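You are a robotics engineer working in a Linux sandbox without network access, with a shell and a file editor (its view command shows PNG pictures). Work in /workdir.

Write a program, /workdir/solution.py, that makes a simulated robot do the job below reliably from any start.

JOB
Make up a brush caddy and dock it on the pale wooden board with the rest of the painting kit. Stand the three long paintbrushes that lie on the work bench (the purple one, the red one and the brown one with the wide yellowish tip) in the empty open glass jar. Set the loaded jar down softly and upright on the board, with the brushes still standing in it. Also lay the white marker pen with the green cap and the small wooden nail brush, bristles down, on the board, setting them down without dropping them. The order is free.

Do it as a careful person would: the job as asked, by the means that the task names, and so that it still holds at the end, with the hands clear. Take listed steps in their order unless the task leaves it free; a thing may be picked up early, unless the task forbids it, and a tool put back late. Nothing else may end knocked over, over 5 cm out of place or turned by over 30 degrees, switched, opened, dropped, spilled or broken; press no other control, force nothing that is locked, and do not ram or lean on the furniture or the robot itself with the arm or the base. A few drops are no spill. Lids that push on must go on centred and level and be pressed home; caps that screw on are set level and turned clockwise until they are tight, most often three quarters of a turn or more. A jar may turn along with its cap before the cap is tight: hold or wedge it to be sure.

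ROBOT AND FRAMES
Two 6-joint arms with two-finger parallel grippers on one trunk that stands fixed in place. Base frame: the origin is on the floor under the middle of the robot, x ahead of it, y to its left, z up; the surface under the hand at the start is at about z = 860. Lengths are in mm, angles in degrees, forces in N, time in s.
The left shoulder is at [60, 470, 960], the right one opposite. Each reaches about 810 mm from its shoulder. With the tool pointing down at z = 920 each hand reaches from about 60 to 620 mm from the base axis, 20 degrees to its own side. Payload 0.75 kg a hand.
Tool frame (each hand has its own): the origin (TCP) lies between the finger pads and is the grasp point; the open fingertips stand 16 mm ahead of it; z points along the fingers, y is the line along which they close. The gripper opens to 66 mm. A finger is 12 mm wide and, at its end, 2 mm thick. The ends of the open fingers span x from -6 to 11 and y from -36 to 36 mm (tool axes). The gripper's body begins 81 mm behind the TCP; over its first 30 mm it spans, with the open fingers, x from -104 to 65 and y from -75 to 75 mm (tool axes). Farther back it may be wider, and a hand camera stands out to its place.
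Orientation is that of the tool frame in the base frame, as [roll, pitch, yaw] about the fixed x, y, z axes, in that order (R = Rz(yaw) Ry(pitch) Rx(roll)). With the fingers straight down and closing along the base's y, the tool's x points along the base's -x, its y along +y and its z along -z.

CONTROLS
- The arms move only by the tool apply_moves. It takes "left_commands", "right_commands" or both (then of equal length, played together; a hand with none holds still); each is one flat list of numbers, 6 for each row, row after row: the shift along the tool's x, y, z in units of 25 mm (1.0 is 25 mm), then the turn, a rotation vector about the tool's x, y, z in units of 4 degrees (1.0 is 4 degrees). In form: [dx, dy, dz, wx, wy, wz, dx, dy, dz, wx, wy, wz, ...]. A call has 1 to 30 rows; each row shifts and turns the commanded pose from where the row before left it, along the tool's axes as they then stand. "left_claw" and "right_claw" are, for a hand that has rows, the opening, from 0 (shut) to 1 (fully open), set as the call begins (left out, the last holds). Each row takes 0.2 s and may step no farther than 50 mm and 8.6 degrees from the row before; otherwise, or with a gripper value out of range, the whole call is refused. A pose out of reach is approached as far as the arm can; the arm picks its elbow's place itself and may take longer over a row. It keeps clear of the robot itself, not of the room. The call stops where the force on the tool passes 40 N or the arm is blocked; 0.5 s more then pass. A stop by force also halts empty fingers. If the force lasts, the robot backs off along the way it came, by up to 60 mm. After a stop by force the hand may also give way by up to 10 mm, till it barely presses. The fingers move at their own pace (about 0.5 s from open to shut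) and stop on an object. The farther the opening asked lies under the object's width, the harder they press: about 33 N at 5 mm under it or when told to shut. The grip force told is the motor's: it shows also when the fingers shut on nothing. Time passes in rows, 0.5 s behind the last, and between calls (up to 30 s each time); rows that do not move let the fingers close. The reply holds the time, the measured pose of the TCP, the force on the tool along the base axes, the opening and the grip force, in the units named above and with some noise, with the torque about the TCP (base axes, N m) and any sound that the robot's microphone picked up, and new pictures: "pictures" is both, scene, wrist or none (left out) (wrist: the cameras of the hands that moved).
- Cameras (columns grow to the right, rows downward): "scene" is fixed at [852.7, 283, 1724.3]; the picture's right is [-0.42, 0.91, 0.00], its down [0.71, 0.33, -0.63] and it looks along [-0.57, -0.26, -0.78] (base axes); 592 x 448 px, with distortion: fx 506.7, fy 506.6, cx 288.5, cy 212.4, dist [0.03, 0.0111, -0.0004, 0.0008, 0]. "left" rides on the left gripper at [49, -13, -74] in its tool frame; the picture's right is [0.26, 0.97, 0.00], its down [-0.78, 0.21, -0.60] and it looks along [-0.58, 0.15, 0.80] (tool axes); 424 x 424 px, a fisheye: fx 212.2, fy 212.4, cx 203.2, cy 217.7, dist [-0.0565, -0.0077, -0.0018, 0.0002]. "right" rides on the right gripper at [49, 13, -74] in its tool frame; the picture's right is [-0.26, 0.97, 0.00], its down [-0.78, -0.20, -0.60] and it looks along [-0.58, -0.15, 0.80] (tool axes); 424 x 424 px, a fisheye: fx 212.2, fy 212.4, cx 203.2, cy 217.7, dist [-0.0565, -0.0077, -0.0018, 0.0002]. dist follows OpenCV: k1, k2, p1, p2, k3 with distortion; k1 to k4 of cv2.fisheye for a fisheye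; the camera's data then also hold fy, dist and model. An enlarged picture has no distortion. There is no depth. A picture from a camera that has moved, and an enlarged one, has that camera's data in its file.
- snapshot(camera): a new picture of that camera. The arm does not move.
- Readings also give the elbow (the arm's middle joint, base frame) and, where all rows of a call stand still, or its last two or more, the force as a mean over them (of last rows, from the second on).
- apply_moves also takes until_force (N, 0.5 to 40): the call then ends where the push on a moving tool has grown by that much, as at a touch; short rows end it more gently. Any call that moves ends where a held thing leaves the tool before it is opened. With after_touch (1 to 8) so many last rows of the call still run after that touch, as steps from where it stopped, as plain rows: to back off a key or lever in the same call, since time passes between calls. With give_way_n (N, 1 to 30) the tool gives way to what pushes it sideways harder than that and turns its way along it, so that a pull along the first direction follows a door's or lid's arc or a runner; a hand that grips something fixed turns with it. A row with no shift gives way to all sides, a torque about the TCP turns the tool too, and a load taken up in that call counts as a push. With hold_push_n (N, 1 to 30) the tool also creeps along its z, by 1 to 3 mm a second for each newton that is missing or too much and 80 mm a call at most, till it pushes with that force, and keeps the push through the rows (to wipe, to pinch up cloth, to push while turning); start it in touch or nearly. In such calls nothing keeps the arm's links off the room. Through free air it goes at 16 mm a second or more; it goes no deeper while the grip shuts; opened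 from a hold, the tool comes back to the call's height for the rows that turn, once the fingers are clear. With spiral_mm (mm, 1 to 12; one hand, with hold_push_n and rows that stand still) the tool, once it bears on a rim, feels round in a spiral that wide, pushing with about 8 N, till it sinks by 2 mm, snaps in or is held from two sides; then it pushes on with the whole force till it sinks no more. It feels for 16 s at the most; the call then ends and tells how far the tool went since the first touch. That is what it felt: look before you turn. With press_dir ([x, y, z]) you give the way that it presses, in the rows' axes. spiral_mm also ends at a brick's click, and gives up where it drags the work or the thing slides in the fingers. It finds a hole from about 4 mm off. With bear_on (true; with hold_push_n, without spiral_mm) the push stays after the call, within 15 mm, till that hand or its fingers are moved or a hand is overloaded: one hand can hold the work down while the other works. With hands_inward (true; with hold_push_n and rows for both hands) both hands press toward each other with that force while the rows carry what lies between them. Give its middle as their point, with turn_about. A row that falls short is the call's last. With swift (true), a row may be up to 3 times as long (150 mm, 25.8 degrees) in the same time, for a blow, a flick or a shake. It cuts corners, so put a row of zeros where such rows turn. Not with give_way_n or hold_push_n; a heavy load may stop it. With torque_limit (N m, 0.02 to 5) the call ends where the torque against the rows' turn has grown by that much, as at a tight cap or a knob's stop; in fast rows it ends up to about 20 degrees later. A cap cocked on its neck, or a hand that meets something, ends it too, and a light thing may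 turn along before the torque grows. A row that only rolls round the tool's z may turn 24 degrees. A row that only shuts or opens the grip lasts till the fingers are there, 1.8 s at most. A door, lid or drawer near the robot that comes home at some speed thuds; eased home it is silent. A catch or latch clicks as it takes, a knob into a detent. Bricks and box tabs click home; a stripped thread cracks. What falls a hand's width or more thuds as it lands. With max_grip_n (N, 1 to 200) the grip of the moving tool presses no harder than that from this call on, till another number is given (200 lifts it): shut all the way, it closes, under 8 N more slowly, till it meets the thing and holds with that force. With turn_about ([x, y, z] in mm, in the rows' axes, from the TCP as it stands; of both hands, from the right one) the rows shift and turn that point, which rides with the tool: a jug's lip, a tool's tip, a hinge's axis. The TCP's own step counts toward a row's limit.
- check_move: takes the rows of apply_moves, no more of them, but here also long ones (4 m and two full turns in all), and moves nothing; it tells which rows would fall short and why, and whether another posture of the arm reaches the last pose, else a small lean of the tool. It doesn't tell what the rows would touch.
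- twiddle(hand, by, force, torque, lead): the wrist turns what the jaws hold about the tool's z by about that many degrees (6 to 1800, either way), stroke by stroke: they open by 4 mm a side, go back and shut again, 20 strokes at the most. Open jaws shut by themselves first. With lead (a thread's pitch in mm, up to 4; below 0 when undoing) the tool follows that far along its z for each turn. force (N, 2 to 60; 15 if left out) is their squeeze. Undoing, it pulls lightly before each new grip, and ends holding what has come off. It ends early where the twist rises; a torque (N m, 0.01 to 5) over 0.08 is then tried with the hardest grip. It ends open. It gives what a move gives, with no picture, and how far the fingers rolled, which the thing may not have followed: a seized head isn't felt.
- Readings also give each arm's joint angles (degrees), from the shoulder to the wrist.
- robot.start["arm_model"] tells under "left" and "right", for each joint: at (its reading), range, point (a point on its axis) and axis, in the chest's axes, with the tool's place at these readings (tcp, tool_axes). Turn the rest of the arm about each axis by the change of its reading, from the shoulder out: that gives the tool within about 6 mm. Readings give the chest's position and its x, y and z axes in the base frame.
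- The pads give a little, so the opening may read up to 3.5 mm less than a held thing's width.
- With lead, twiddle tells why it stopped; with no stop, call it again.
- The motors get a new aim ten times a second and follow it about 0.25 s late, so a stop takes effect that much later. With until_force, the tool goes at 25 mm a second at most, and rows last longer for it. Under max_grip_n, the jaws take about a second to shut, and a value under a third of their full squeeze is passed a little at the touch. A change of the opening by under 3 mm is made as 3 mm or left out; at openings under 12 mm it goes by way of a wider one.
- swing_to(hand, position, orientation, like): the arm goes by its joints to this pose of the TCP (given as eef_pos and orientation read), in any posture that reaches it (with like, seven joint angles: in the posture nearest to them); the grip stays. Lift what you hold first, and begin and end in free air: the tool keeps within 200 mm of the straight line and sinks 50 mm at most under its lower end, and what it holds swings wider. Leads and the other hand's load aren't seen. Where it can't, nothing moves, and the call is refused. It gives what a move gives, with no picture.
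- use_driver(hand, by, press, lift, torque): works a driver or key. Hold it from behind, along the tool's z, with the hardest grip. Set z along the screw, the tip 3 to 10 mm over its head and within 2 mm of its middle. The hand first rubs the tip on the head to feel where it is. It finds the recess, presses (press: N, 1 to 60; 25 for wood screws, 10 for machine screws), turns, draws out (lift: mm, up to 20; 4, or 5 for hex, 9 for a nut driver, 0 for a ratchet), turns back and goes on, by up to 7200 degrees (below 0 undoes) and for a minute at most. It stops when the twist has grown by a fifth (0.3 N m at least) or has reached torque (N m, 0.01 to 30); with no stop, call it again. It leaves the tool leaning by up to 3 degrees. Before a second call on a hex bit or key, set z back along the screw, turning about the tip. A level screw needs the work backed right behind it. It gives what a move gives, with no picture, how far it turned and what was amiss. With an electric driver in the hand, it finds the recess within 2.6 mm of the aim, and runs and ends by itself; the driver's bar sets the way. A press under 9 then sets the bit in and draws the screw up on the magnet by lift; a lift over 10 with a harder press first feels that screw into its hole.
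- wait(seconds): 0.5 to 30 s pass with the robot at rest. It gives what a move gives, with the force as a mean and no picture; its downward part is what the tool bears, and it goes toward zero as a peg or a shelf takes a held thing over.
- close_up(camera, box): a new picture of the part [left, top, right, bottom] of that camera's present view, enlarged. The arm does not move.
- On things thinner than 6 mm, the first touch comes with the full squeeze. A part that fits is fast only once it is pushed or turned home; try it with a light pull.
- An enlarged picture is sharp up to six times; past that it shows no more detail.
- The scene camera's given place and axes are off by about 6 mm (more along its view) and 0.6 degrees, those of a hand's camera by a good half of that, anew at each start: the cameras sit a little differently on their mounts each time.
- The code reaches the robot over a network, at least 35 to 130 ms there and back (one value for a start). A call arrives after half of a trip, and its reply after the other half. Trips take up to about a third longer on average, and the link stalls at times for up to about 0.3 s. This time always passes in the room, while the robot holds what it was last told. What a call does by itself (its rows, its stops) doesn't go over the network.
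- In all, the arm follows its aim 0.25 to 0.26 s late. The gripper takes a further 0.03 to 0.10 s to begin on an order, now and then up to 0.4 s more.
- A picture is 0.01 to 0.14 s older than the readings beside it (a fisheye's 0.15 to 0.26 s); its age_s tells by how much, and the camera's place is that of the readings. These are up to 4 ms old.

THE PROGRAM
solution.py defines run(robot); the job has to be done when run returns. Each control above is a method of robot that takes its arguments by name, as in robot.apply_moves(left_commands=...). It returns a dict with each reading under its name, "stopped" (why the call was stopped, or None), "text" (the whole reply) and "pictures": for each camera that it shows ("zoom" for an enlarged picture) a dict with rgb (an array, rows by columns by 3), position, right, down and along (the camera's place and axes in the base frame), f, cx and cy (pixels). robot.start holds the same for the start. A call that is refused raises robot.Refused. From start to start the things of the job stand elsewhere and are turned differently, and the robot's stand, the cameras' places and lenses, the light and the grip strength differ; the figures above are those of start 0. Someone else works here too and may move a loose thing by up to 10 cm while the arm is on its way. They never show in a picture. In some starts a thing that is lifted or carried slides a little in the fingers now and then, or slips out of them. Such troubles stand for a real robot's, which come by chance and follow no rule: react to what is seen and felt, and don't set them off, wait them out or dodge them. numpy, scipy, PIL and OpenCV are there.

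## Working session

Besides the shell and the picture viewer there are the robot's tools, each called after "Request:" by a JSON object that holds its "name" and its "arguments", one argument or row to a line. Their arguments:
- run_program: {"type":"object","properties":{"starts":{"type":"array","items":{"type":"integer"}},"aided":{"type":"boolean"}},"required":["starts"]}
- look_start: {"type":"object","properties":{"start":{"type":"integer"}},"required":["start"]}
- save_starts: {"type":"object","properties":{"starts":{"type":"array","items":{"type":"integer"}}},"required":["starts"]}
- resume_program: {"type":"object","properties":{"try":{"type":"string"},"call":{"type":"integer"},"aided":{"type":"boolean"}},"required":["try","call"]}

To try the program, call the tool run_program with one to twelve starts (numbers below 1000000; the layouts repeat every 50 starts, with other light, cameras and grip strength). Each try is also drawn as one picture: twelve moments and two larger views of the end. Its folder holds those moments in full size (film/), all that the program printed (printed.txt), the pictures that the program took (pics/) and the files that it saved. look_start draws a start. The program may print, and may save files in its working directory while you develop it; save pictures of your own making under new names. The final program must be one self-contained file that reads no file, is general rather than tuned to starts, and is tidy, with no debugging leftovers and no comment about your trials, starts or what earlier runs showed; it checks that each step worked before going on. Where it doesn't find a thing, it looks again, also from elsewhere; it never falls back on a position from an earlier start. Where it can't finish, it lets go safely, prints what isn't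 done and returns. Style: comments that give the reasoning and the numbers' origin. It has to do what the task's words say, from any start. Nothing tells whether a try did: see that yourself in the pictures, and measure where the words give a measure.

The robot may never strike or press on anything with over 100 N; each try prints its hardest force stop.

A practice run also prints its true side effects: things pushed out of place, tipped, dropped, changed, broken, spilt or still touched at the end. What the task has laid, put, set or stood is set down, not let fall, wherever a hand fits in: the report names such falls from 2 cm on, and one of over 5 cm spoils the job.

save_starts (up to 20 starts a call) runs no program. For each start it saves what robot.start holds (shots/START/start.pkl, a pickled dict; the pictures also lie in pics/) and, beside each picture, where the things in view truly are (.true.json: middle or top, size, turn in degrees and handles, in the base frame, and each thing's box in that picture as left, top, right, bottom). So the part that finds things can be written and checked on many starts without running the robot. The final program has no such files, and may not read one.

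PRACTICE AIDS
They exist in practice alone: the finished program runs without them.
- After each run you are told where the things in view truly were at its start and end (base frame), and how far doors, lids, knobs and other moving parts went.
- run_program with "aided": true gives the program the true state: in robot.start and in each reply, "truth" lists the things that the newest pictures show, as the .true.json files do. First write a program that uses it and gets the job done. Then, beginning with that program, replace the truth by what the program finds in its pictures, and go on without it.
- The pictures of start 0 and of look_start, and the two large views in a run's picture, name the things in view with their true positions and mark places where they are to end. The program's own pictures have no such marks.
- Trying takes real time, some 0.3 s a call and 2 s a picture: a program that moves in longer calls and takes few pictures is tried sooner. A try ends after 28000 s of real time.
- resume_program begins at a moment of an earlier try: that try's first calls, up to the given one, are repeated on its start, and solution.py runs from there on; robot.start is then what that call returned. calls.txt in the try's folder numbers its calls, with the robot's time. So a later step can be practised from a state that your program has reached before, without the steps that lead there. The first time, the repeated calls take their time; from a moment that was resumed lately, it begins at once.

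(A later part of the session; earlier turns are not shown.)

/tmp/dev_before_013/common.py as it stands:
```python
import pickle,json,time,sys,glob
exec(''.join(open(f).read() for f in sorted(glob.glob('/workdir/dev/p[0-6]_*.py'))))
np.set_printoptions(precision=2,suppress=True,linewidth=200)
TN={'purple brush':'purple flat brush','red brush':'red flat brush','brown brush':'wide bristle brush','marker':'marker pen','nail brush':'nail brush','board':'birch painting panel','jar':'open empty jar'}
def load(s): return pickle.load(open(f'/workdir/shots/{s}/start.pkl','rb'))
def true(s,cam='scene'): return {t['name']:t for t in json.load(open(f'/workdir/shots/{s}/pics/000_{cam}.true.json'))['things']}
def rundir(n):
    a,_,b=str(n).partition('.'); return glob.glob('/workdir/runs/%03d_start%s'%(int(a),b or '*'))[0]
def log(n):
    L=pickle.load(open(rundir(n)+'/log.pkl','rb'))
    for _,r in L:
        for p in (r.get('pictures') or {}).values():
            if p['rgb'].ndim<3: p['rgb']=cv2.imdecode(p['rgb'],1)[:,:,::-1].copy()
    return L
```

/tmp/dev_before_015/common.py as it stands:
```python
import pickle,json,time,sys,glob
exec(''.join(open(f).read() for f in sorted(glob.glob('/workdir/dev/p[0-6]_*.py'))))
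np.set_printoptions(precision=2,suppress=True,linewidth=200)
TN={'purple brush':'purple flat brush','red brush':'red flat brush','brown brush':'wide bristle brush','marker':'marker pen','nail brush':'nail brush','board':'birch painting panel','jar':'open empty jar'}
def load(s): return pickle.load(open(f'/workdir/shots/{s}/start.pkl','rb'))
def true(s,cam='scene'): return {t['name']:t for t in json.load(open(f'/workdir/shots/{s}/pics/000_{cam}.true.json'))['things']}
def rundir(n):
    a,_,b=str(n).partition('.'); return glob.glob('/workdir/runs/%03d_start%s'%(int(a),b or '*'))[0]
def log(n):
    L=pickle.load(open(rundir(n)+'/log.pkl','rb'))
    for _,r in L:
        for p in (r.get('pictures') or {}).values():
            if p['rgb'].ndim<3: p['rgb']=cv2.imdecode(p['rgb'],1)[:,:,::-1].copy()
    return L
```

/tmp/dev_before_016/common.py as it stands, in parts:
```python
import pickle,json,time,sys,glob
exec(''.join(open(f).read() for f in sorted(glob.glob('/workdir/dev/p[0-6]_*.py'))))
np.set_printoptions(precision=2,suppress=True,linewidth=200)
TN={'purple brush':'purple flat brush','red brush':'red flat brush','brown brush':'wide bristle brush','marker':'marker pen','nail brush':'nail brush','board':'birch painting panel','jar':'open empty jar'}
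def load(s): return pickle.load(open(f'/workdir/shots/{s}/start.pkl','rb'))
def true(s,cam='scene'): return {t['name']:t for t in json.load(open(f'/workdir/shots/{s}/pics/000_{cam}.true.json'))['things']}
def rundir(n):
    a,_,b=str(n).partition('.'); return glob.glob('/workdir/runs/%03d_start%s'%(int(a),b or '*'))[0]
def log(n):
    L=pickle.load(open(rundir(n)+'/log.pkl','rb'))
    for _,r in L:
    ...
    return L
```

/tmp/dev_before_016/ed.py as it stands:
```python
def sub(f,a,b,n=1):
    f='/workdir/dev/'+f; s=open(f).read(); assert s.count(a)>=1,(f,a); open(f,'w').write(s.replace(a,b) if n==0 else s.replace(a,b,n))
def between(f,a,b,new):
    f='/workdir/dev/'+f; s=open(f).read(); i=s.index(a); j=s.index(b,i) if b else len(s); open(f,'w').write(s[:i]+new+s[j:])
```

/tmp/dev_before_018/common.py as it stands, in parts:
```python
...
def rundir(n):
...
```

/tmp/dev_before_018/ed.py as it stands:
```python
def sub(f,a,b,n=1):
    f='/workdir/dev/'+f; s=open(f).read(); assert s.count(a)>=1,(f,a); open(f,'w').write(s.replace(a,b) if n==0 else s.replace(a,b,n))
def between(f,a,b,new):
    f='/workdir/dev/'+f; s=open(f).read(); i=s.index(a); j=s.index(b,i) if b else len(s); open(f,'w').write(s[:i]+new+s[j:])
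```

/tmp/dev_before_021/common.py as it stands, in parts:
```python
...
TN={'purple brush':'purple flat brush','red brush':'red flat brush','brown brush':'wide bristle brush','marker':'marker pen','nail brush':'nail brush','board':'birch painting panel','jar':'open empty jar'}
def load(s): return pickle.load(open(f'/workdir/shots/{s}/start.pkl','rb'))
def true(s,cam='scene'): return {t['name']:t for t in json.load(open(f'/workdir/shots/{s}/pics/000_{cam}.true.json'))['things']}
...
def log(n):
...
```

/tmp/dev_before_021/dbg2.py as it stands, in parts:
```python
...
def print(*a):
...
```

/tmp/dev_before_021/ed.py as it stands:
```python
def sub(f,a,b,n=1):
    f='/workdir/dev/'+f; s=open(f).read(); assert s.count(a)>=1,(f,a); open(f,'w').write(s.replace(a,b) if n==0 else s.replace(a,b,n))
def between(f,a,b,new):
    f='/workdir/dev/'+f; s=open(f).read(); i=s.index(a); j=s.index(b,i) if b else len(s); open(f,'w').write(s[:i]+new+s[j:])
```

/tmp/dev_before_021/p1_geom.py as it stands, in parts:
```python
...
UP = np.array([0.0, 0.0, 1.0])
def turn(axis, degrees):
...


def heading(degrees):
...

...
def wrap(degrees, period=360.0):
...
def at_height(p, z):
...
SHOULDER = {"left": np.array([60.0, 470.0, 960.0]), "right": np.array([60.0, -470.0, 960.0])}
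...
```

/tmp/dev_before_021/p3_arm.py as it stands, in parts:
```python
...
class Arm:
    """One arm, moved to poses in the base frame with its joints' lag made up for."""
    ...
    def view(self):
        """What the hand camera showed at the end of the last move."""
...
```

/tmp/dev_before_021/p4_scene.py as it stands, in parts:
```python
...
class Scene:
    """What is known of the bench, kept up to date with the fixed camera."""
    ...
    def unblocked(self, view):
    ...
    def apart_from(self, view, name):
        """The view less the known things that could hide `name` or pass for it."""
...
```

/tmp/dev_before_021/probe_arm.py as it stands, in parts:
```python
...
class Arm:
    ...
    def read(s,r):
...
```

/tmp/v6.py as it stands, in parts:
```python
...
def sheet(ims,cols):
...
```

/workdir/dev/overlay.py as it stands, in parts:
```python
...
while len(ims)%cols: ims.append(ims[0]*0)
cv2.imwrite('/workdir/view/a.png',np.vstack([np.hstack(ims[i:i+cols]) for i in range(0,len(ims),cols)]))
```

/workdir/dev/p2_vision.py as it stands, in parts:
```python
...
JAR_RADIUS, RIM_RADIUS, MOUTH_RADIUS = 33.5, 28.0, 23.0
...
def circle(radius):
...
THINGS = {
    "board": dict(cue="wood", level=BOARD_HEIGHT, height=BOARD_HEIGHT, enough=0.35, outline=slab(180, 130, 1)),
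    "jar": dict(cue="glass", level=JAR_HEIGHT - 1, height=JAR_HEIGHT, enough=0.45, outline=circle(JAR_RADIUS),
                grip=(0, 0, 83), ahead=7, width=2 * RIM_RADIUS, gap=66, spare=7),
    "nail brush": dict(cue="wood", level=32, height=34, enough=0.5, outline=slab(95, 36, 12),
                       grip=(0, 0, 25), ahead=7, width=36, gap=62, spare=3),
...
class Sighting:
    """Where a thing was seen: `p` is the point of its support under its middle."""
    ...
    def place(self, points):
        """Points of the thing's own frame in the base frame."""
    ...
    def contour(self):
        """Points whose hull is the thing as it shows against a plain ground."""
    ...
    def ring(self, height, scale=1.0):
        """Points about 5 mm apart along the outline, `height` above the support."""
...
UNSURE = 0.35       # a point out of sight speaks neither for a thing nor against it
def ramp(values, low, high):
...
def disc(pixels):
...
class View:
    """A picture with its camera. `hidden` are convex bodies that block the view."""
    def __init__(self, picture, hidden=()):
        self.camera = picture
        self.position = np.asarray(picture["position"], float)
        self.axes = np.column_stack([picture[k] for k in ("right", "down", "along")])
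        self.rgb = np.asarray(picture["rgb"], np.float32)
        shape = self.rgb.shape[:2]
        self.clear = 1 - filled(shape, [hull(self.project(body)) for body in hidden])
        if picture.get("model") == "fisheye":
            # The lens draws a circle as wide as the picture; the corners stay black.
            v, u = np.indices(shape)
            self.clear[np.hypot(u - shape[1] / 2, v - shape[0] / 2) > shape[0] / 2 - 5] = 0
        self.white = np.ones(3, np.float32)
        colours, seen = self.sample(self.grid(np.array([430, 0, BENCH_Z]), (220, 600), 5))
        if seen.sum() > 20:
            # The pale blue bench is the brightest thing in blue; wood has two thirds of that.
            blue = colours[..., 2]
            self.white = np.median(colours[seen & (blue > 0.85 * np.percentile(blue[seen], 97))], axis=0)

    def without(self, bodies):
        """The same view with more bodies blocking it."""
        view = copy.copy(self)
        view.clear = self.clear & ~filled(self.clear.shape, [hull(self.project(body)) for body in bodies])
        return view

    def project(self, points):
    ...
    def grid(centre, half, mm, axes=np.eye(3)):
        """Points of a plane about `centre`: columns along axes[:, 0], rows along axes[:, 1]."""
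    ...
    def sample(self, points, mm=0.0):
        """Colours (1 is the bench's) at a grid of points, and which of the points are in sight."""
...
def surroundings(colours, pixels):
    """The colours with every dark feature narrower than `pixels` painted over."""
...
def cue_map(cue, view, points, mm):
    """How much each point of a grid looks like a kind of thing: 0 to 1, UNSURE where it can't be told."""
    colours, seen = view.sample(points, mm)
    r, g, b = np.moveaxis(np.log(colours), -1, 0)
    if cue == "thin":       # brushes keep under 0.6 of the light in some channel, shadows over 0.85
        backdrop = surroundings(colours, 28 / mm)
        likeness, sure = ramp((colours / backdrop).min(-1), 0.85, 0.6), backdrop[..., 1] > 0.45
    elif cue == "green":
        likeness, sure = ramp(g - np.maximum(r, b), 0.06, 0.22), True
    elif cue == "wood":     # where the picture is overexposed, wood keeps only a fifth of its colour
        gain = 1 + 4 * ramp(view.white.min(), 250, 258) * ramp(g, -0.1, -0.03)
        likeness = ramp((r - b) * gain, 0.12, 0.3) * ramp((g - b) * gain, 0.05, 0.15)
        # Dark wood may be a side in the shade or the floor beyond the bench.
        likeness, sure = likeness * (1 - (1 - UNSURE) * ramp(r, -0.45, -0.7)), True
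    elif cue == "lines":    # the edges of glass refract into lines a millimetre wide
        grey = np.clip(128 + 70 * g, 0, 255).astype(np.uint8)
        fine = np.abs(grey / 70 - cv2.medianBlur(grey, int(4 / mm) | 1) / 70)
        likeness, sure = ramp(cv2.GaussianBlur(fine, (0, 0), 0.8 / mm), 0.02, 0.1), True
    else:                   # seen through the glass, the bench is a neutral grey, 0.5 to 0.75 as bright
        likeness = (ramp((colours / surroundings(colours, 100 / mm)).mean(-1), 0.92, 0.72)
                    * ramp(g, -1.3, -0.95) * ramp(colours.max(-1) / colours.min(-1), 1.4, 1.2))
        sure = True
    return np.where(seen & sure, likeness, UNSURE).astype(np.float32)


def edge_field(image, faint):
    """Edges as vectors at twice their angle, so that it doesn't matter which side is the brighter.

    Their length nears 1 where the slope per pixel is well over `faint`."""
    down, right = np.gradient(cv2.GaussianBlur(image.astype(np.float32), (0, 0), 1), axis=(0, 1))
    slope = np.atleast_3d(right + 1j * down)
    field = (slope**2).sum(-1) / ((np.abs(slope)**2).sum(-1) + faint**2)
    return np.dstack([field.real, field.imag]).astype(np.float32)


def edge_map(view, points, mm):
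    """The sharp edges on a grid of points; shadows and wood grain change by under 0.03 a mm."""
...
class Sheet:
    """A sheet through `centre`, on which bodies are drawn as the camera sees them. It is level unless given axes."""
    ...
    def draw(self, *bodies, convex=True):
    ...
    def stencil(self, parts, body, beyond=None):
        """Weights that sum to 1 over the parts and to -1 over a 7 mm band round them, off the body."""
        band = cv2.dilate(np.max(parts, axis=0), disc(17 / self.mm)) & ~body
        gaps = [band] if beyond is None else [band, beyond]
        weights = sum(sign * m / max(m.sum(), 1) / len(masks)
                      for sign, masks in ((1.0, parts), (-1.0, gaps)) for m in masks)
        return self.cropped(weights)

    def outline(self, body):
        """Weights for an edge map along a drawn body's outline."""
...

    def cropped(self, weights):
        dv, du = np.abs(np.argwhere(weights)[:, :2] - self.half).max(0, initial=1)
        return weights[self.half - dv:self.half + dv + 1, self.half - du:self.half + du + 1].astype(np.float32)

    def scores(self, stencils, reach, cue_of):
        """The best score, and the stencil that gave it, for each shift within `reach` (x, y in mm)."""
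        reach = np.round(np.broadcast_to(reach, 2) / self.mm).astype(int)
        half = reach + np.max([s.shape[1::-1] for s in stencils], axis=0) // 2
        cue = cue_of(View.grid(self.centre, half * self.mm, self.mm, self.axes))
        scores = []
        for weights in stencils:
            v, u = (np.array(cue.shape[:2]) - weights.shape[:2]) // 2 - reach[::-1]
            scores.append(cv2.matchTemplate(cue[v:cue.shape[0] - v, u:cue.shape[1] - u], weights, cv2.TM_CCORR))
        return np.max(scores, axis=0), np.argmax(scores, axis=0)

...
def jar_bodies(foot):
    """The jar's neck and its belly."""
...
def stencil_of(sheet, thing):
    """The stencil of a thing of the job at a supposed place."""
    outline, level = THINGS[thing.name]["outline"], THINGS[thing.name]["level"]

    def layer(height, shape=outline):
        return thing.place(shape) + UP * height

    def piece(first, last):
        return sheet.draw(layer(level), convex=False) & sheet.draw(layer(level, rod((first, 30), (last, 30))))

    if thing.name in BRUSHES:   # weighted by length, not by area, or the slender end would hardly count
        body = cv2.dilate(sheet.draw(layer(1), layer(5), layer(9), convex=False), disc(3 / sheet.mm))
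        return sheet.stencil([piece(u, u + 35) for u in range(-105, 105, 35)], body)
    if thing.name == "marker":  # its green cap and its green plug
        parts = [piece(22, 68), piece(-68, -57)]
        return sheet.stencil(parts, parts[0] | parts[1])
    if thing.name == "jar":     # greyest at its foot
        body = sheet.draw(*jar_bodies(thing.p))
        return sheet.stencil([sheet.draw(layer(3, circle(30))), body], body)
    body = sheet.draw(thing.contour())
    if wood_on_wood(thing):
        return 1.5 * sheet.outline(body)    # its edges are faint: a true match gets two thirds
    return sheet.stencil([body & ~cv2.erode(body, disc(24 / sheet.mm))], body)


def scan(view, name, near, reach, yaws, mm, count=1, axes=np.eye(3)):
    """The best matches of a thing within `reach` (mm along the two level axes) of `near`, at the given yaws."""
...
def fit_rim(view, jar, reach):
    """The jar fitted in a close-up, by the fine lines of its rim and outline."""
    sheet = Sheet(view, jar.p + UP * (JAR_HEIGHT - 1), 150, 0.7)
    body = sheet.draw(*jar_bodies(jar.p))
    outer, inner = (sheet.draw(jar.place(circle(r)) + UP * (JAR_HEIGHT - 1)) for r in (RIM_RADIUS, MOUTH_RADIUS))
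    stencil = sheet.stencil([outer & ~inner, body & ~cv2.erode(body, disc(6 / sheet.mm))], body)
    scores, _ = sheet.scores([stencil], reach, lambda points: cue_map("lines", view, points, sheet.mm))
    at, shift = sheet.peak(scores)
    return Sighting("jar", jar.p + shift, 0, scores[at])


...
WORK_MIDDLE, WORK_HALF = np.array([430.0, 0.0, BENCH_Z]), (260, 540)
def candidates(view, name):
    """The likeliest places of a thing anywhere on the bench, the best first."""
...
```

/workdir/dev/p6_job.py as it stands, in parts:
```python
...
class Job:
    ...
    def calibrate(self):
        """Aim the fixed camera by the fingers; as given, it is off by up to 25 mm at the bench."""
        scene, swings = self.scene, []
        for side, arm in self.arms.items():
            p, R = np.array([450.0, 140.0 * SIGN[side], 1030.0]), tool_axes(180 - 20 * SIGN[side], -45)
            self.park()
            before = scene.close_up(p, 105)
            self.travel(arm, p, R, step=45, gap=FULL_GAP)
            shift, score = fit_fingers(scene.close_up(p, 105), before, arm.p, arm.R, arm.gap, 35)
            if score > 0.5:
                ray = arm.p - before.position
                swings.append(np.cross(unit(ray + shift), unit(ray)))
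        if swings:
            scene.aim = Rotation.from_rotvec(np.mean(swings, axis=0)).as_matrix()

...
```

```bash
cd /workdir && cat > /tmp/v1.py <<'EOF'
exec(open('/workdir/dev/common.py').read())
import os
from multiprocessing import Pool
cv2.setNumThreads(1)
names=sys.argv[1].split(',') if sys.argv[1]!='all' else list(THINGS)
S=[int(a) for a in sys.argv[2:]] or sorted(int(d) for d in os.listdir('/workdir/shots'))
def one(s):
    st=load(s); T=true(s); v=View(st['pictures']['scene']); out={}
    class R: start=st
    arms={side:Arm(R,side) for side in SHOULDER}
    sc=Scene(R,arms); v=sc.unblocked(v)
    for n in THINGS:
        t=T.get(TN[n])
        if not t: continue
        if n in names:
            c=candidates(sc.apart_from(v,n),n)
            e=[np.linalg.norm((f.p-t['centre'])[:2]) for f in c]
            ok=[k for k,f in enumerate(c) if e[k]<40 and (n=='jar' or abs(wrap(f.yaw-t['yaw'],180 if n in('board','nail brush') else 360))<15)]
            k=ok[0] if ok else -1
            out[n]=(k,c[k].score if ok else 0,max([f.score for j,f in enumerate(c) if j not in ok],default=0))
        else: ok=0
        sc.seen[n]=c[k] if n in names and ok else Sighting(n,at_height(t['centre'],860),t['yaw'])
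    return s,out
with Pool(2) as p: res=dict(p.map(one,S))
pickle.dump(res,open('/tmp/v1.pkl','wb'))
for n in names:
    r={s:o[n] for s,o in res.items() if n in o}; a=np.array(list(r.values()))
    print(n,len(r),'true pct',np.percentile(a[a[:,0]>=0,1],[0,2,10,50]),'false pct',np.percentile(a[:,2],[50,90,98,100]))
    print('   miss',[s for s in r if r[s][0]<0],'not first',[(s,r[s][0]) for s in r if r[s][0]>0],'weak',[(s,round(r[s][1],2)) for s in sorted(r,key=lambda s:r[s][1]) if r[s][0]>=0][:6])
EOF
time python3 /tmp/v1.py all
```

```text
board 160 true pct [0.26 0.43 0.59 0.76] false pct [0.36 0.43 0.48 0.5 ]
   miss [63, 72, 101, 663] not first [(67, 2)] weak [(182, 0.26), (126, 0.29), (112, 0.41), (57, 0.43), (26, 0.43), (67, 0.43)]
jar 160 true pct [0.33 0.41 0.48 0.6 ] false pct [0.23 0.34 0.46 0.58]
   miss [63, 101, 663] not first [(1, 1), (158, 1)] weak [(1, 0.33), (117, 0.38), (57, 0.39), (126, 0.41), (189, 0.41), (125, 0.43)]
nail brush 160 true pct [0.28 0.35 0.66 0.84] false pct [0.45 0.5  0.56 0.73]
   miss [66, 72, 150] not first [(63, 2), (101, 2), (126, 1), (158, 1), (170, 1), (663, 2)] weak [(126, 0.28), (63, 0.35), (663, 0.35), (158, 0.35), (101, 0.36), (182, 0.41)]
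marker 160 true pct [0.35 0.39 0.48 0.64] false pct [0.41 0.45 0.46 0.56]
   miss [57, 155] not first [(181, 1)] weak [(181, 0.35), (73, 0.37), (81, 0.38), (134, 0.38), (89, 0.4), (139, 0.42)]
purple brush 160 true pct [0.77 0.82 0.9  0.97] false pct [0.63 0.77 0.89 0.97]
   miss [107] not first [(63, 1), (126, 1), (182, 1)] weak [(54, np.float64(0.77)), (13, np.float64(0.79)), (112, np.float64(0.79)), (126, np.float64(0.82)), (158, np.float64(0.83)), (26, np.float64(0.83))]
red brush 160 true pct [0.72 0.82 0.91 1.05] false pct [0.42 0.61 0.69 0.72]
   miss [] not first [] weak [(10, np.float64(0.72)), (60, np.float64(0.78)), (71, np.float64(0.78)), (0, np.float64(0.81)), (136, np.float64(0.84)), (100, np.float64(0.85))]
brown brush 160 true pct [0.56 0.89 1.02 1.11] false pct [0.37 0.63 0.78 1.04]
   miss [72, 150, 153] not first [(63, 1)] weak [(158, np.float64(0.56)), (86, np.float64(0.69)), (63, np.float64(0.83)), (66, np.float64(0.88)), (663, np.float64(0.92)), (126, np.float64(0.93))]
real	4m13.010s
user	7m46.678s
sys	0m14.877s
```

```bash
cd /workdir && cat > dev/shotsheet.py <<'EOF'
exec(open('/workdir/dev/common.py').read())
cols=int(sys.argv[1]); ims=[]
for s in sys.argv[2:]:
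    p=load(s)['pictures']['scene']; im=np.ascontiguousarray(p['rgb'][:,:,::-1]); v=View(p)
    c=v.project(np.mean([t['centre'] for n,t in true(s).items() if n in TN.values()],axis=0)).astype(int)
    x=int(np.clip(c[0]-200,0,im.shape[1]-400)); y=int(np.clip(c[1]-150,0,im.shape[0]-300)); im=im[y:y+300,x:x+400].copy()
    cv2.putText(im,f'{s} {v.white.round()}',(3,15),0,0.55,(0,255,255),1); ims.append(im)
while len(ims)%cols: ims.append(ims[0]*0)
cv2.imwrite('/workdir/view/a.png',np.vstack([np.hstack(ims[i:i+cols]) for i in range(0,len(ims),cols)]))
EOF
python3 dev/shotsheet.py 4 63 72 101 66 150 126 158 182 57 155 107 153 170 67 181 86
```

```text
(no output)
```

View /workdir/view/a.png

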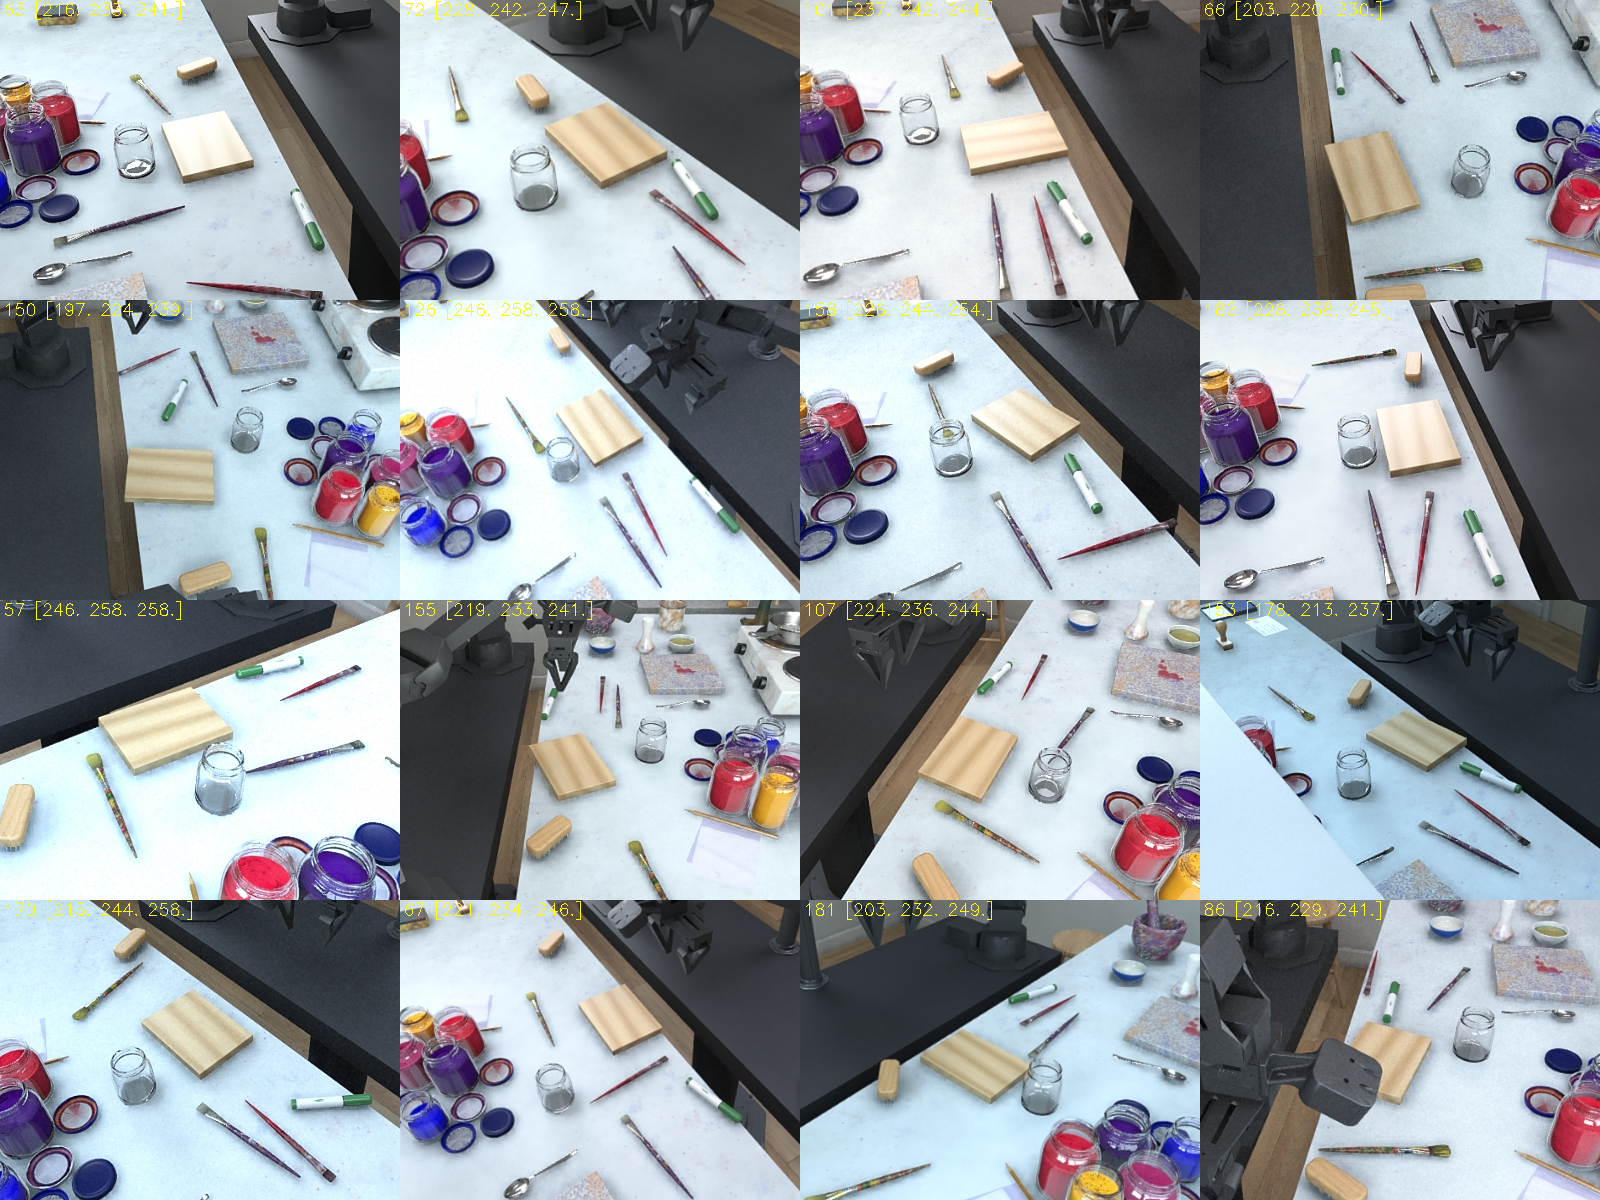

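```bash
cd /workdir && cat > /tmp/v2.py <<'EOF'
exec(open('/workdir/dev/common.py').read())
import os
for s in (72,57,153,107):
    st=load(s); T=true(s); v=View(st['pictures']['scene'])
    print(s,v.position,v.camera['f'])
    for n in THINGS:
        t=T.get(TN[n]); f=candidates(v,n)[0]
        print('   ',n,(f.p-t['centre'])[:2],round(wrap(f.yaw-t['yaw'],180)),round(f.score,2),end=';')
    print()
# colours of wood tops
rows=[]
for s in sorted(int(d) for d in os.listdir('/workdir/shots')):
    st=load(s); T=true(s); v=View(st['pictures']['scene']); t=T[TN['board']]
    b=Sighting('board',at_height(t['centre'],860),t['yaw'])
    c=v.sample(b.ring(18,0.45)[:,None])[0][:,0]; c=np.median(c,0); r,g,bb=np.log(c)
    rows.append((r-bb,g-bb,r,bb,s,*v.white))
rows.sort()
for r in rows[:14]+rows[40::30]: print(np.array(r))
EOF
python3 /tmp/v2.py
```

```text
72 [ 748.9  606.  1486.4] 610.2
    board [32.  31.5] -1 0.5;    jar [26.  29.5] 26 0.59;    nail brush [34.5 36. ] -4 0.73;    marker [28.  13.5] 2 0.52;    purple brush [23. 14.] 1 0.9;    red brush [27.5  9.5] 1 0.95;    brown brush [32.  43.5] 1 0.94;
57 [ 904.4 -369.8 1481.2] 552.0
    board [-19.5  26. ] 3 0.43;    jar [-9. 20.] -85 0.39;    nail brush [-7. 19.] 3 0.76;    marker [-6.5 71. ] -2 0.38;    purple brush [-6. 26.] 0 0.94;    red brush [-10.5  33. ] 0 1.12;    brown brush [-10.5  21.5] 0 1.13;
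153 [ 941.4  892.8 1646.2] 626.3
    board [10. 31.] 2 0.53;    jar [ 7.5 26.5] -4 0.59;    nail brush [14.5 36.5] 3 0.65;    marker [13. 19.] -1 0.75;    purple brush [ 8.5 17.5] 0 0.93;    red brush [11.  18.5] -1 1.08;    brown brush [10. 43.] -1 1.04;
107 [ 558.8 -592.2 1537.1] 461.0
    board [13.  5.] 0 0.63;    jar [11.  -0.5] -85 0.55;    nail brush [11.5  0. ] 0 0.93;    marker [15.5 21. ] -1 0.48;    purple brush [16.5  7.5] 0 0.91;    red brush [14.5 13.5] 0 1.08;    brown brush [14.   1.5] 1 1.15;
[  0.08   0.08   0.    -0.08  26.   258.21 258.55 258.54]
[  0.13   0.06   0.18   0.05  63.   216.08 233.04 240.97]
[  0.17   0.08   0.23   0.06 663.   194.47 216.44 226.68]
[  0.19   0.11   0.03  -0.16 126.   246.3  258.05 258.37]
[  0.19   0.1    0.12  -0.08 182.   228.28 238.17 244.88]
[  0.2    0.14   0.03  -0.17  57.   246.45 258.3  258.43]
[  0.23   0.13   0.08  -0.15 101.   237.26 241.91 243.66]
[  0.25   0.13   0.15  -0.1  112.   180.31 202.33 213.58]
[  0.28   0.15   0.13  -0.14 138.   218.82 238.69 248.56]
[  0.28   0.15   0.08  -0.19 158.   225.98 244.3  254.11]
[  0.28   0.19   0.01  -0.27 100.   248.73 258.05 258.34]
[  0.32   0.16   0.05  -0.27 165.   227.27 256.03 258.62]
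[  0.34   0.2    0.03  -0.31  14.   242.68 257.25 258.23]
[  0.35   0.2    0.09  -0.25  36.   211.31 223.65 225.34]
[  0.39   0.23   0.04  -0.34  68.   214.08 228.78 233.56]
[  0.41   0.24   0.01  -0.4    0.   212.83 232.62 242.24]
[  0.42   0.26   0.02  -0.41  73.   198.03 208.64 210.17]
[  0.45   0.26  -0.07  -0.52 109.   218.72 239.66 247.16]
```

```bash
cd /workdir && cat > /tmp/e11.py <<'EOF'
import sys; sys.path.insert(0,'/workdir/dev')
from ed import *
between('p2_vision.py','    elif cue == "wood":','        # Dark wood may be a side','''    elif cue == "wood":
        # The brighter wood looks, the less of its colour is left: a third under a sheen, a fifth if overexposed.
        gain = 1 + 2 * ramp(r, -0.2, 0.15) + 3 * ramp(view.white.min(), 250, 258) * ramp(g, -0.1, -0.03)
        likeness = ramp((r - b) * gain, 0.12, 0.3) * ramp((g - b) * gain, 0.05, 0.15)
''')
between('p2_vision.py','            # The pale blue bench is the brightest','    def without','''            # The pale blue bench is the brightest thing in blue; only wood under a sheen comes near, and that is redder.
            colours = colours[seen & (colours[..., 2] > 0.8 * np.percentile(colours[seen, 2], 97))]
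            warmth = colours[:, 0] / colours[:, 2]
            self.white = np.median(colours[warmth < np.percentile(warmth, 10) + 0.1], axis=0)

''')
sub('p6_job.py','arm.p, arm.R, arm.gap, 35)','arm.p, arm.R, arm.gap, 50)')
sub('p6_job.py','off by up to 25 mm at the bench','off by up to 50 mm at the bench')
EOF
python3 /tmp/e11.py; sed -i 's/e\[k\]<40/e[k]<58/' /tmp/v1.py; time python3 /tmp/v1.py "board,nail brush"
```

```text
board 160 true pct [0.48 0.55 0.64 0.79] false pct [0.35 0.42 0.48 0.52]
   miss [] not first [] weak [(26, 0.48), (86, 0.51), (24, 0.53), (72, 0.55), (126, 0.57), (153, 0.57)]
nail brush 160 true pct [0.62 0.68 0.73 0.87] false pct [0.45 0.49 0.55 0.6 ]
   miss [66, 150] not first [] weak [(101, 0.62), (170, 0.65), (38, 0.67), (86, 0.68), (26, 0.68), (1, 0.68)]
real	0m48.292s
user	1m23.972s
sys	0m2.649s
```

```bash
cd /workdir && cat > /tmp/v3.py <<'EOF'
exec(open('/workdir/dev/common.py').read())
import os
from multiprocessing import Pool
cv2.setNumThreads(1)
S=sorted(int(d) for d in os.listdir('/workdir/shots'))
def glass2(view,points,mm):
    colours, seen = view.sample(points, mm); r,g,b=np.moveaxis(np.log(colours),-1,0)
    neutral=ramp(colours.max(-1)/colours.min(-1),1.4,1.2)
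    like=ramp((colours/surroundings(colours,14/mm)).mean(-1),0.95,0.8)*neutral
    return np.where(seen,like,UNSURE).astype(np.float32)
def one(s):
    st=load(s); T=true(s); v=View(st['pictures']['scene']); t=T[TN['jar']]; mm=2.0
    jar=Sighting('jar',WORK_MIDDLE); sh=Sheet(v,jar.p+UP*85,1.25*33.5+1.5*85+15,mm)
    body=sh.draw(*jar_bodies(jar.p))
    A=sh.scores([stencil_of(sh,jar)],WORK_HALF,lambda p:cue_map('glass',v,p,mm))[0]
    def em(p):
        c,seen=v.sample(p,mm); sm=cv2.GaussianBlur(c,(0,0),1.5)
        return edge_map(v,p,mm)*ramp(sm.max(-1)/sm.min(-1),1.4,1.2)[...,None]
    B=sh.scores([sh.outline(body)],WORK_HALF,em)[0]
    outer,inner=(sh.draw(jar.place(circle(r))+UP*85) for r in(RIM_RADIUS,MOUTH_RADIUS-1))
    foot,fi=(sh.draw(jar.place(circle(r))+UP*3) for r in(32,24))
    C=sh.scores([sh.stencil([outer&~inner,foot&~fi,body&~cv2.erode(body,disc(9/mm))],body)],WORK_HALF,lambda p:glass2(v,p,mm))[0]
    g=View.grid(WORK_MIDDLE,WORK_HALF,mm); d=np.linalg.norm(g[...,:2]-t['centre'][:2],axis=-1)
    return [(M[d<50].max(),M[d>70].max()) for M in (A,B,C,A+B,A+C,np.maximum(A,C),A+B+C)]
with Pool(2) as p: a=np.array(p.map(one,S))
for k,n in enumerate('A B C A+B A+C maxAC A+B+C'.split()):
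    m=a[:,k,0]-a[:,k,1]; o=np.argsort(m)[:7]
    print(n,'true',np.percentile(a[:,k,0],[0,2,10,50]),'false',np.percentile(a[:,k,1],[50,90,100]),[(S[i],round(float(m[i]),2)) for i in o])
EOF
time python3 /tmp/v3.py
```

```text
A true [0.25 0.39 0.53 0.6 ] false [0.39 0.48 0.62] [(63, -0.32), (663, -0.28), (101, -0.19), (158, -0.16), (182, -0.06), (150, -0.0), (1, 0.01)]
B true [0.16 0.22 0.25 0.32] false [0.27 0.35 0.44] [(663, -0.19), (155, -0.14), (101, -0.14), (113, -0.12), (100, -0.12), (27, -0.11), (126, -0.1)]
C true [0.13 0.16 0.2  0.3 ] false [0.16 0.24 0.34] [(158, -0.09), (64, -0.07), (137, -0.04), (13, -0.04), (120, -0.03), (86, -0.03), (77, -0.02)]
A+B true [0.39 0.58 0.79 0.92] false [0.47 0.6  0.94] [(663, -0.49), (101, -0.46), (63, -0.38), (158, -0.2), (182, 0.06), (126, 0.09), (36, 0.11)]
A+C true [0.44 0.63 0.7  0.87] false [0.43 0.51 0.69] [(663, -0.06), (158, -0.03), (63, -0.03), (101, 0.0), (182, 0.11), (1, 0.14), (137, 0.18)]
maxAC true [0.26 0.39 0.53 0.6 ] false [0.39 0.48 0.62] [(63, -0.3), (663, -0.27), (101, -0.19), (158, -0.16), (182, -0.06), (150, -0.0), (1, 0.01)]
A+B+C true [0.67 0.81 0.96 1.19] false [0.52 0.64 0.91] [(663, -0.24), (101, -0.11), (63, -0.11), (158, 0.05), (1, 0.19), (126, 0.25), (26, 0.33)]
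real	0m30.569s
user	0m52.750s
sys	0m5.357s
```

```bash
cd /workdir && cat > /tmp/e12.py <<'EOF'
import sys; sys.path.insert(0,'/workdir/dev')
from ed import *
between('p2_vision.py','    else:                   # seen through the glass','def edge_field','''    else:                   # glass, twice: the bench seen through it is grey, and its edges are narrow dark lines
        grey = ramp((colours / surroundings(colours, 100 / mm)).mean(-1), 0.92, 0.72) * ramp(g, -1.3, -0.95)
        dark = ramp((colours / surroundings(colours, 14 / mm)).mean(-1), 0.95, 0.8)
        likeness = np.dstack([grey, dark]) * ramp(colours.max(-1) / colours.min(-1), 1.4, 1.2)[..., None]
        seen, sure = seen[..., None], True
    return np.where(seen & sure, likeness, UNSURE).astype(np.float32)


''')
between('p2_vision.py','        weights = sum(sign * m','    def cropped','''        return sum(sign * m / max(m.sum(), 1) / len(masks) for sign, masks in ((1.0, parts), (-1.0, gaps)) for m in masks)

    @staticmethod
    def outline(body):
        """Weights for an edge map along a drawn body's outline."""
        field = edge_field(body, 0.25)
        return field / max(np.linalg.norm(field, axis=-1).sum(), 1)

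    def hoop(self, middle, inner, outer):
        """A level ring between two radii, drawn."""
        inside, outside = (self.draw(Sighting("jar", middle).place(circle(radius))) for radius in (inner, outer))
        return outside & ~inside

''')
sub('p2_vision.py','''        reach = np.round(np.broadcast_to(reach, 2) / self.mm).astype(int)
''','''        stencils = [self.cropped(weights) for weights in stencils]
        reach = np.round(np.broadcast_to(reach, 2) / self.mm).astype(int)
''')
between('p2_vision.py','    if thing.name == "jar":     # greyest','    body = sheet.draw(thing.contour())','''    if thing.name == "jar":     # greyest at its foot, unless that mirrors the light; then its lines have to do
        body = sheet.draw(*jar_bodies(thing.p))
        lines = [sheet.hoop(thing.p + UP * level, MOUTH_RADIUS - 1, RIM_RADIUS), sheet.hoop(thing.p + UP * 3, 24, 32),
                 body & ~cv2.erode(body, disc(9 / sheet.mm))]
        return np.dstack([0.5 * sheet.stencil([sheet.draw(layer(3, circle(30))), body], body), sheet.stencil(lines, body)])
''')
between('p2_vision.py','    outer, inner = (sheet.draw(jar.place','    scores, _ = sheet.scores([stencil], reach, lambda points: cue_map("lines"','''    rim = sheet.hoop(sheet.centre, MOUTH_RADIUS, RIM_RADIUS)
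    stencil = sheet.stencil([rim, body & ~cv2.erode(body, disc(6 / sheet.mm))], body)
''')
EOF
python3 /tmp/e12.py; time python3 /tmp/v1.py "jar,marker"
```

```text
jar 160 true pct [0.16 0.23 0.47 0.73] false pct [0.19 0.32 0.35 0.49]
   miss [] not first [(1, 1), (101, 1), (663, 2)] weak [(663, 0.16), (101, 0.2), (64, 0.21), (1, 0.23), (77, 0.24), (117, 0.24)]
marker 160 true pct [0.35 0.39 0.48 0.64] false pct [0.41 0.45 0.46 0.56]
   miss [57, 155] not first [(181, 1)] weak [(181, 0.35), (73, 0.37), (81, 0.38), (134, 0.39), (89, 0.4), (51, 0.42)]
real	0m39.252s
user	1m13.294s
sys	0m2.847s
```

```bash
cd /workdir && cat > /tmp/v4.py <<'EOF'
exec(open('/workdir/dev/common.py').read())
ims=[]
for s in (57,181,73,81):
    st=load(s); T=true(s); v=View(st['pictures']['scene']); t=T[TN['marker']]
    print(s,[( (f.p-t['centre'])[:2],round(wrap(f.yaw-t['yaw'])),round(f.score,2)) for f in candidates(v,'marker')])
    g=View.grid(np.array(t['centre']),(130,60),0.7,turn(UP,t['yaw']))
    c=v.sample(g)[0]; q=cue_map('green',v,g,0.7)
    ims.append(np.vstack([np.clip(c*220,0,255)[...,::-1],np.repeat(q[...,None]*255,3,2)]).astype(np.uint8))
cv2.imwrite('view/a.png',np.hstack(ims))
EOF
python3 /tmp/v4.py
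```

```text
57 [(array([-6.5, 71. ]), 178, 0.38), (array([-40.5, -50. ]), -7, 0.34), (array([-43., -89.]), -7, 0.32)]
181 [(array([14.5, 12. ]), 178, 0.37), (array([  6., -23.]), 0, 0.35), (array([-41.5, -96.5]), -20, 0.34)]
73 [(array([2.5, 2. ]), 0, 0.37), (array([ 32.5, -17.5]), 152, 0.35), (array([40.5, 22.5]), 144, 0.35)]
81 [(array([ 1. , 13.5]), -1, 0.38), (array([11., 47.]), 178, 0.37), (array([-34. , -70.5]), -7, 0.35)]
```

View /workdir/view/a.png

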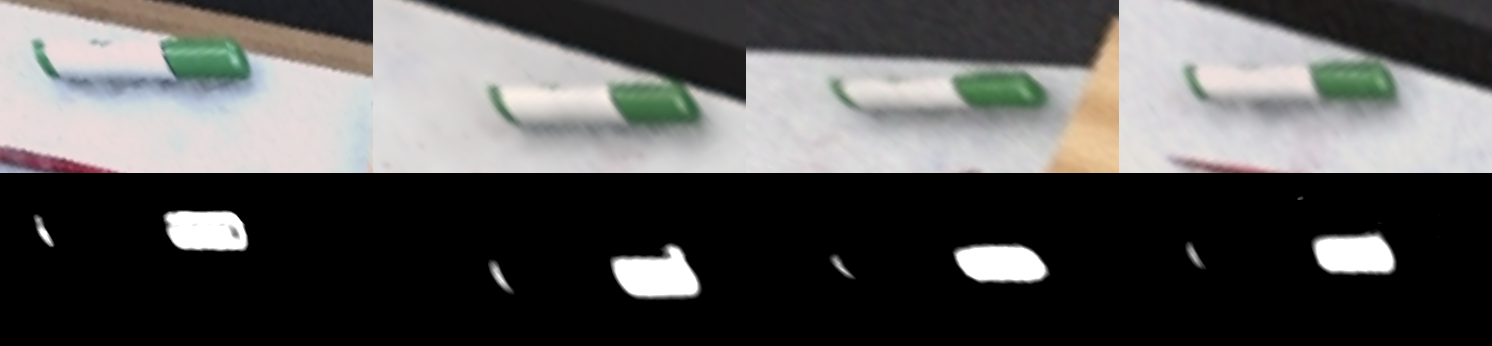

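```bash
cd /workdir && cat > /tmp/v5.py <<'EOF'
exec(open('/workdir/dev/common.py').read())
import os
from multiprocessing import Pool
cv2.setNumThreads(1)
old=stencil_of
def mk(w,pl):
  def new(sheet,thing):
    a=np.radians(np.arange(0,360,30))
    plug,barrel,cap=(sheet.draw(thing.place([(x,9*np.cos(b),9+9*np.sin(b)) for x in ends for b in a])) for ends in ((-67.5,pl),(pl,22),(22,67.5)))
    x=(sheet.view.position-thing.p)@heading(thing.yaw)
    plug,cap=plug&~(barrel*(x>pl)),cap&~(barrel*(x<22))
    return sheet.stencil([cap]*w+[plug],cap|plug)
  return new
V=[old,mk(1,-60),mk(1,-63),mk(2,-60),mk(2,-63)]
def one(d):
    global stencil_of
    L=log(d); out=[]; T=None; done=set()
    for i,(tag,r) in enumerate(L):
        for t in r.get('truth') or []:
            if t['name']=='marker pen': T=t
        for c,p in (r.get('pictures') or {}).items():
            if T is None or T['centre'][2]>872 or i==0 and c!='scene': continue
            v=View(p); tp=at_height(T['centre'],860); k='zoom' if c=='zoom' else 'scene' if c=='scene' else 'wrist'
            if k=='zoom' and (tag!='survey' or np.linalg.norm(v.project(tp)-[296,224])>45) or k=='wrist' and (tag!='pick' or np.linalg.norm((v.position-tp)[:2])>110) or k in done: continue
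            done.add(k); row=[]
            for f in V:
                stencil_of=f
                a=scan(v,'marker',tp,45 if k=='scene' else 28,T['yaw']+np.arange(-8,9,2),1.5 if k=='scene' else 1)[0]
                b=max(scan(v,'marker',a.p+dx*heading(a.yaw),12,a.yaw+fl+np.arange(-8,9,4),1.5)[0].score for dx,fl in ((90,180),(-18,180),(108,0)))
                row.append((a.score,b,(a.p-tp)@heading(a.yaw),(a.p-tp)@heading(a.yaw+90),wrap(a.yaw-T['yaw'])))
            out.append((k,row))
    return out
D=['%d.%s'%(n,d.split('start')[1]) for n in (21,22,23) for d in glob.glob('runs/%03d_*'%n)]
with Pool(2) as p: R=[x for o in p.map(one,D) for x in o]
for k in ('scene','zoom','wrist'):
    a=np.array([r for kk,r in R if kk==k]); print(k,len(a))
    for j in range(len(V)): print('  ',j,'true',np.percentile(a[:,j,0],[0,10,50]),'false',np.percentile(a[:,j,1],[50,100]),'margin',np.percentile(a[:,j,0]-a[:,j,1],[0,10]),'along,across,yaw mean',a[:,j,2:].mean(0),'sd',a[:,j,2:].std(0))
EOF
time python3 /tmp/v5.py
```

```text
scene 28
   0 true [0.43 0.49 0.67] false [0.42 0.59] margin [0.04 0.1 ] along,across,yaw mean [-0.3   0.86 -0.29] sd [8.07 5.97 1.16]
   1 true [0.53 0.59 0.73] false [0.42 0.49] margin [0.13 0.2 ] along,across,yaw mean [ 2.    0.76 -0.07] sd [6.46 5.92 1.  ]
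   2 true [0.54 0.61 0.74] false [0.43 0.48] margin [0.14 0.21] along,across,yaw mean [ 3.75  0.82 -0.14] sd [6.43 5.94 1.06]
   3 true [0.61 0.68 0.78] false [0.55 0.62] margin [0.05 0.15] along,across,yaw mean [1.62 0.69 0.  ] sd [6.68 5.95 1.07]
   4 true [0.6  0.68 0.76] false [0.55 0.61] margin [0.05 0.14] along,across,yaw mean [ 3.19  0.81 -0.21] sd [6.53 5.94 1.35]
zoom 28
   0 true [0.54 0.6  0.71] false [0.46 0.61] margin [0.05 0.13] along,across,yaw mean [-0.31  0.91 -0.43] sd [8.19 6.15 0.82]
   1 true [0.72 0.77 0.84] false [0.47 0.55] margin [0.28 0.31] along,across,yaw mean [ 2.26  0.85 -0.21] sd [6.37 6.12 0.62]
   2 true [0.7  0.75 0.83] false [0.47 0.54] margin [0.27 0.29] along,across,yaw mean [ 3.19  0.86 -0.21] sd [6.36 6.15 0.62]
   3 true [0.75 0.78 0.85] false [0.56 0.65] margin [0.2  0.23] along,across,yaw mean [ 2.08  0.71 -0.21] sd [6.37 6.11 0.62]
   4 true [0.72 0.76 0.84] false [0.56 0.64] margin [0.19 0.21] along,across,yaw mean [ 2.98  0.81 -0.21] sd [6.47 6.12 0.62]
wrist 27
   0 true [0.17 0.37 0.61] false [0.47 0.54] margin [-0.28 -0.02] along,across,yaw mean [-2.51  1.25  0.81] sd [9.53 5.89 3.54]
   1 true [0.2  0.45 0.71] false [0.48 0.52] margin [-0.25  0.03] along,across,yaw mean [2.53 1.72 0.15] sd [10.98  4.72  2.72]
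   2 true [0.19 0.43 0.69] false [0.49 0.52] margin [-0.23  0.05] along,across,yaw mean [3.9  1.49 0.  ] sd [10.84  5.02  3.08]
   3 true [0.29 0.53 0.7 ] false [0.57 0.62] margin [-0.16  0.01] along,across,yaw mean [2.58 1.84 0.07] sd [10.06  4.61  3.01]
   4 true [0.29 0.53 0.68] false [0.58 0.62] margin [-0.17 -0.  ] along,across,yaw mean [ 2.97  1.61 -0.15] sd [10.79  5.01  3.08]
real	0m24.557s
user	0m41.106s
sys	0m1.707s
```

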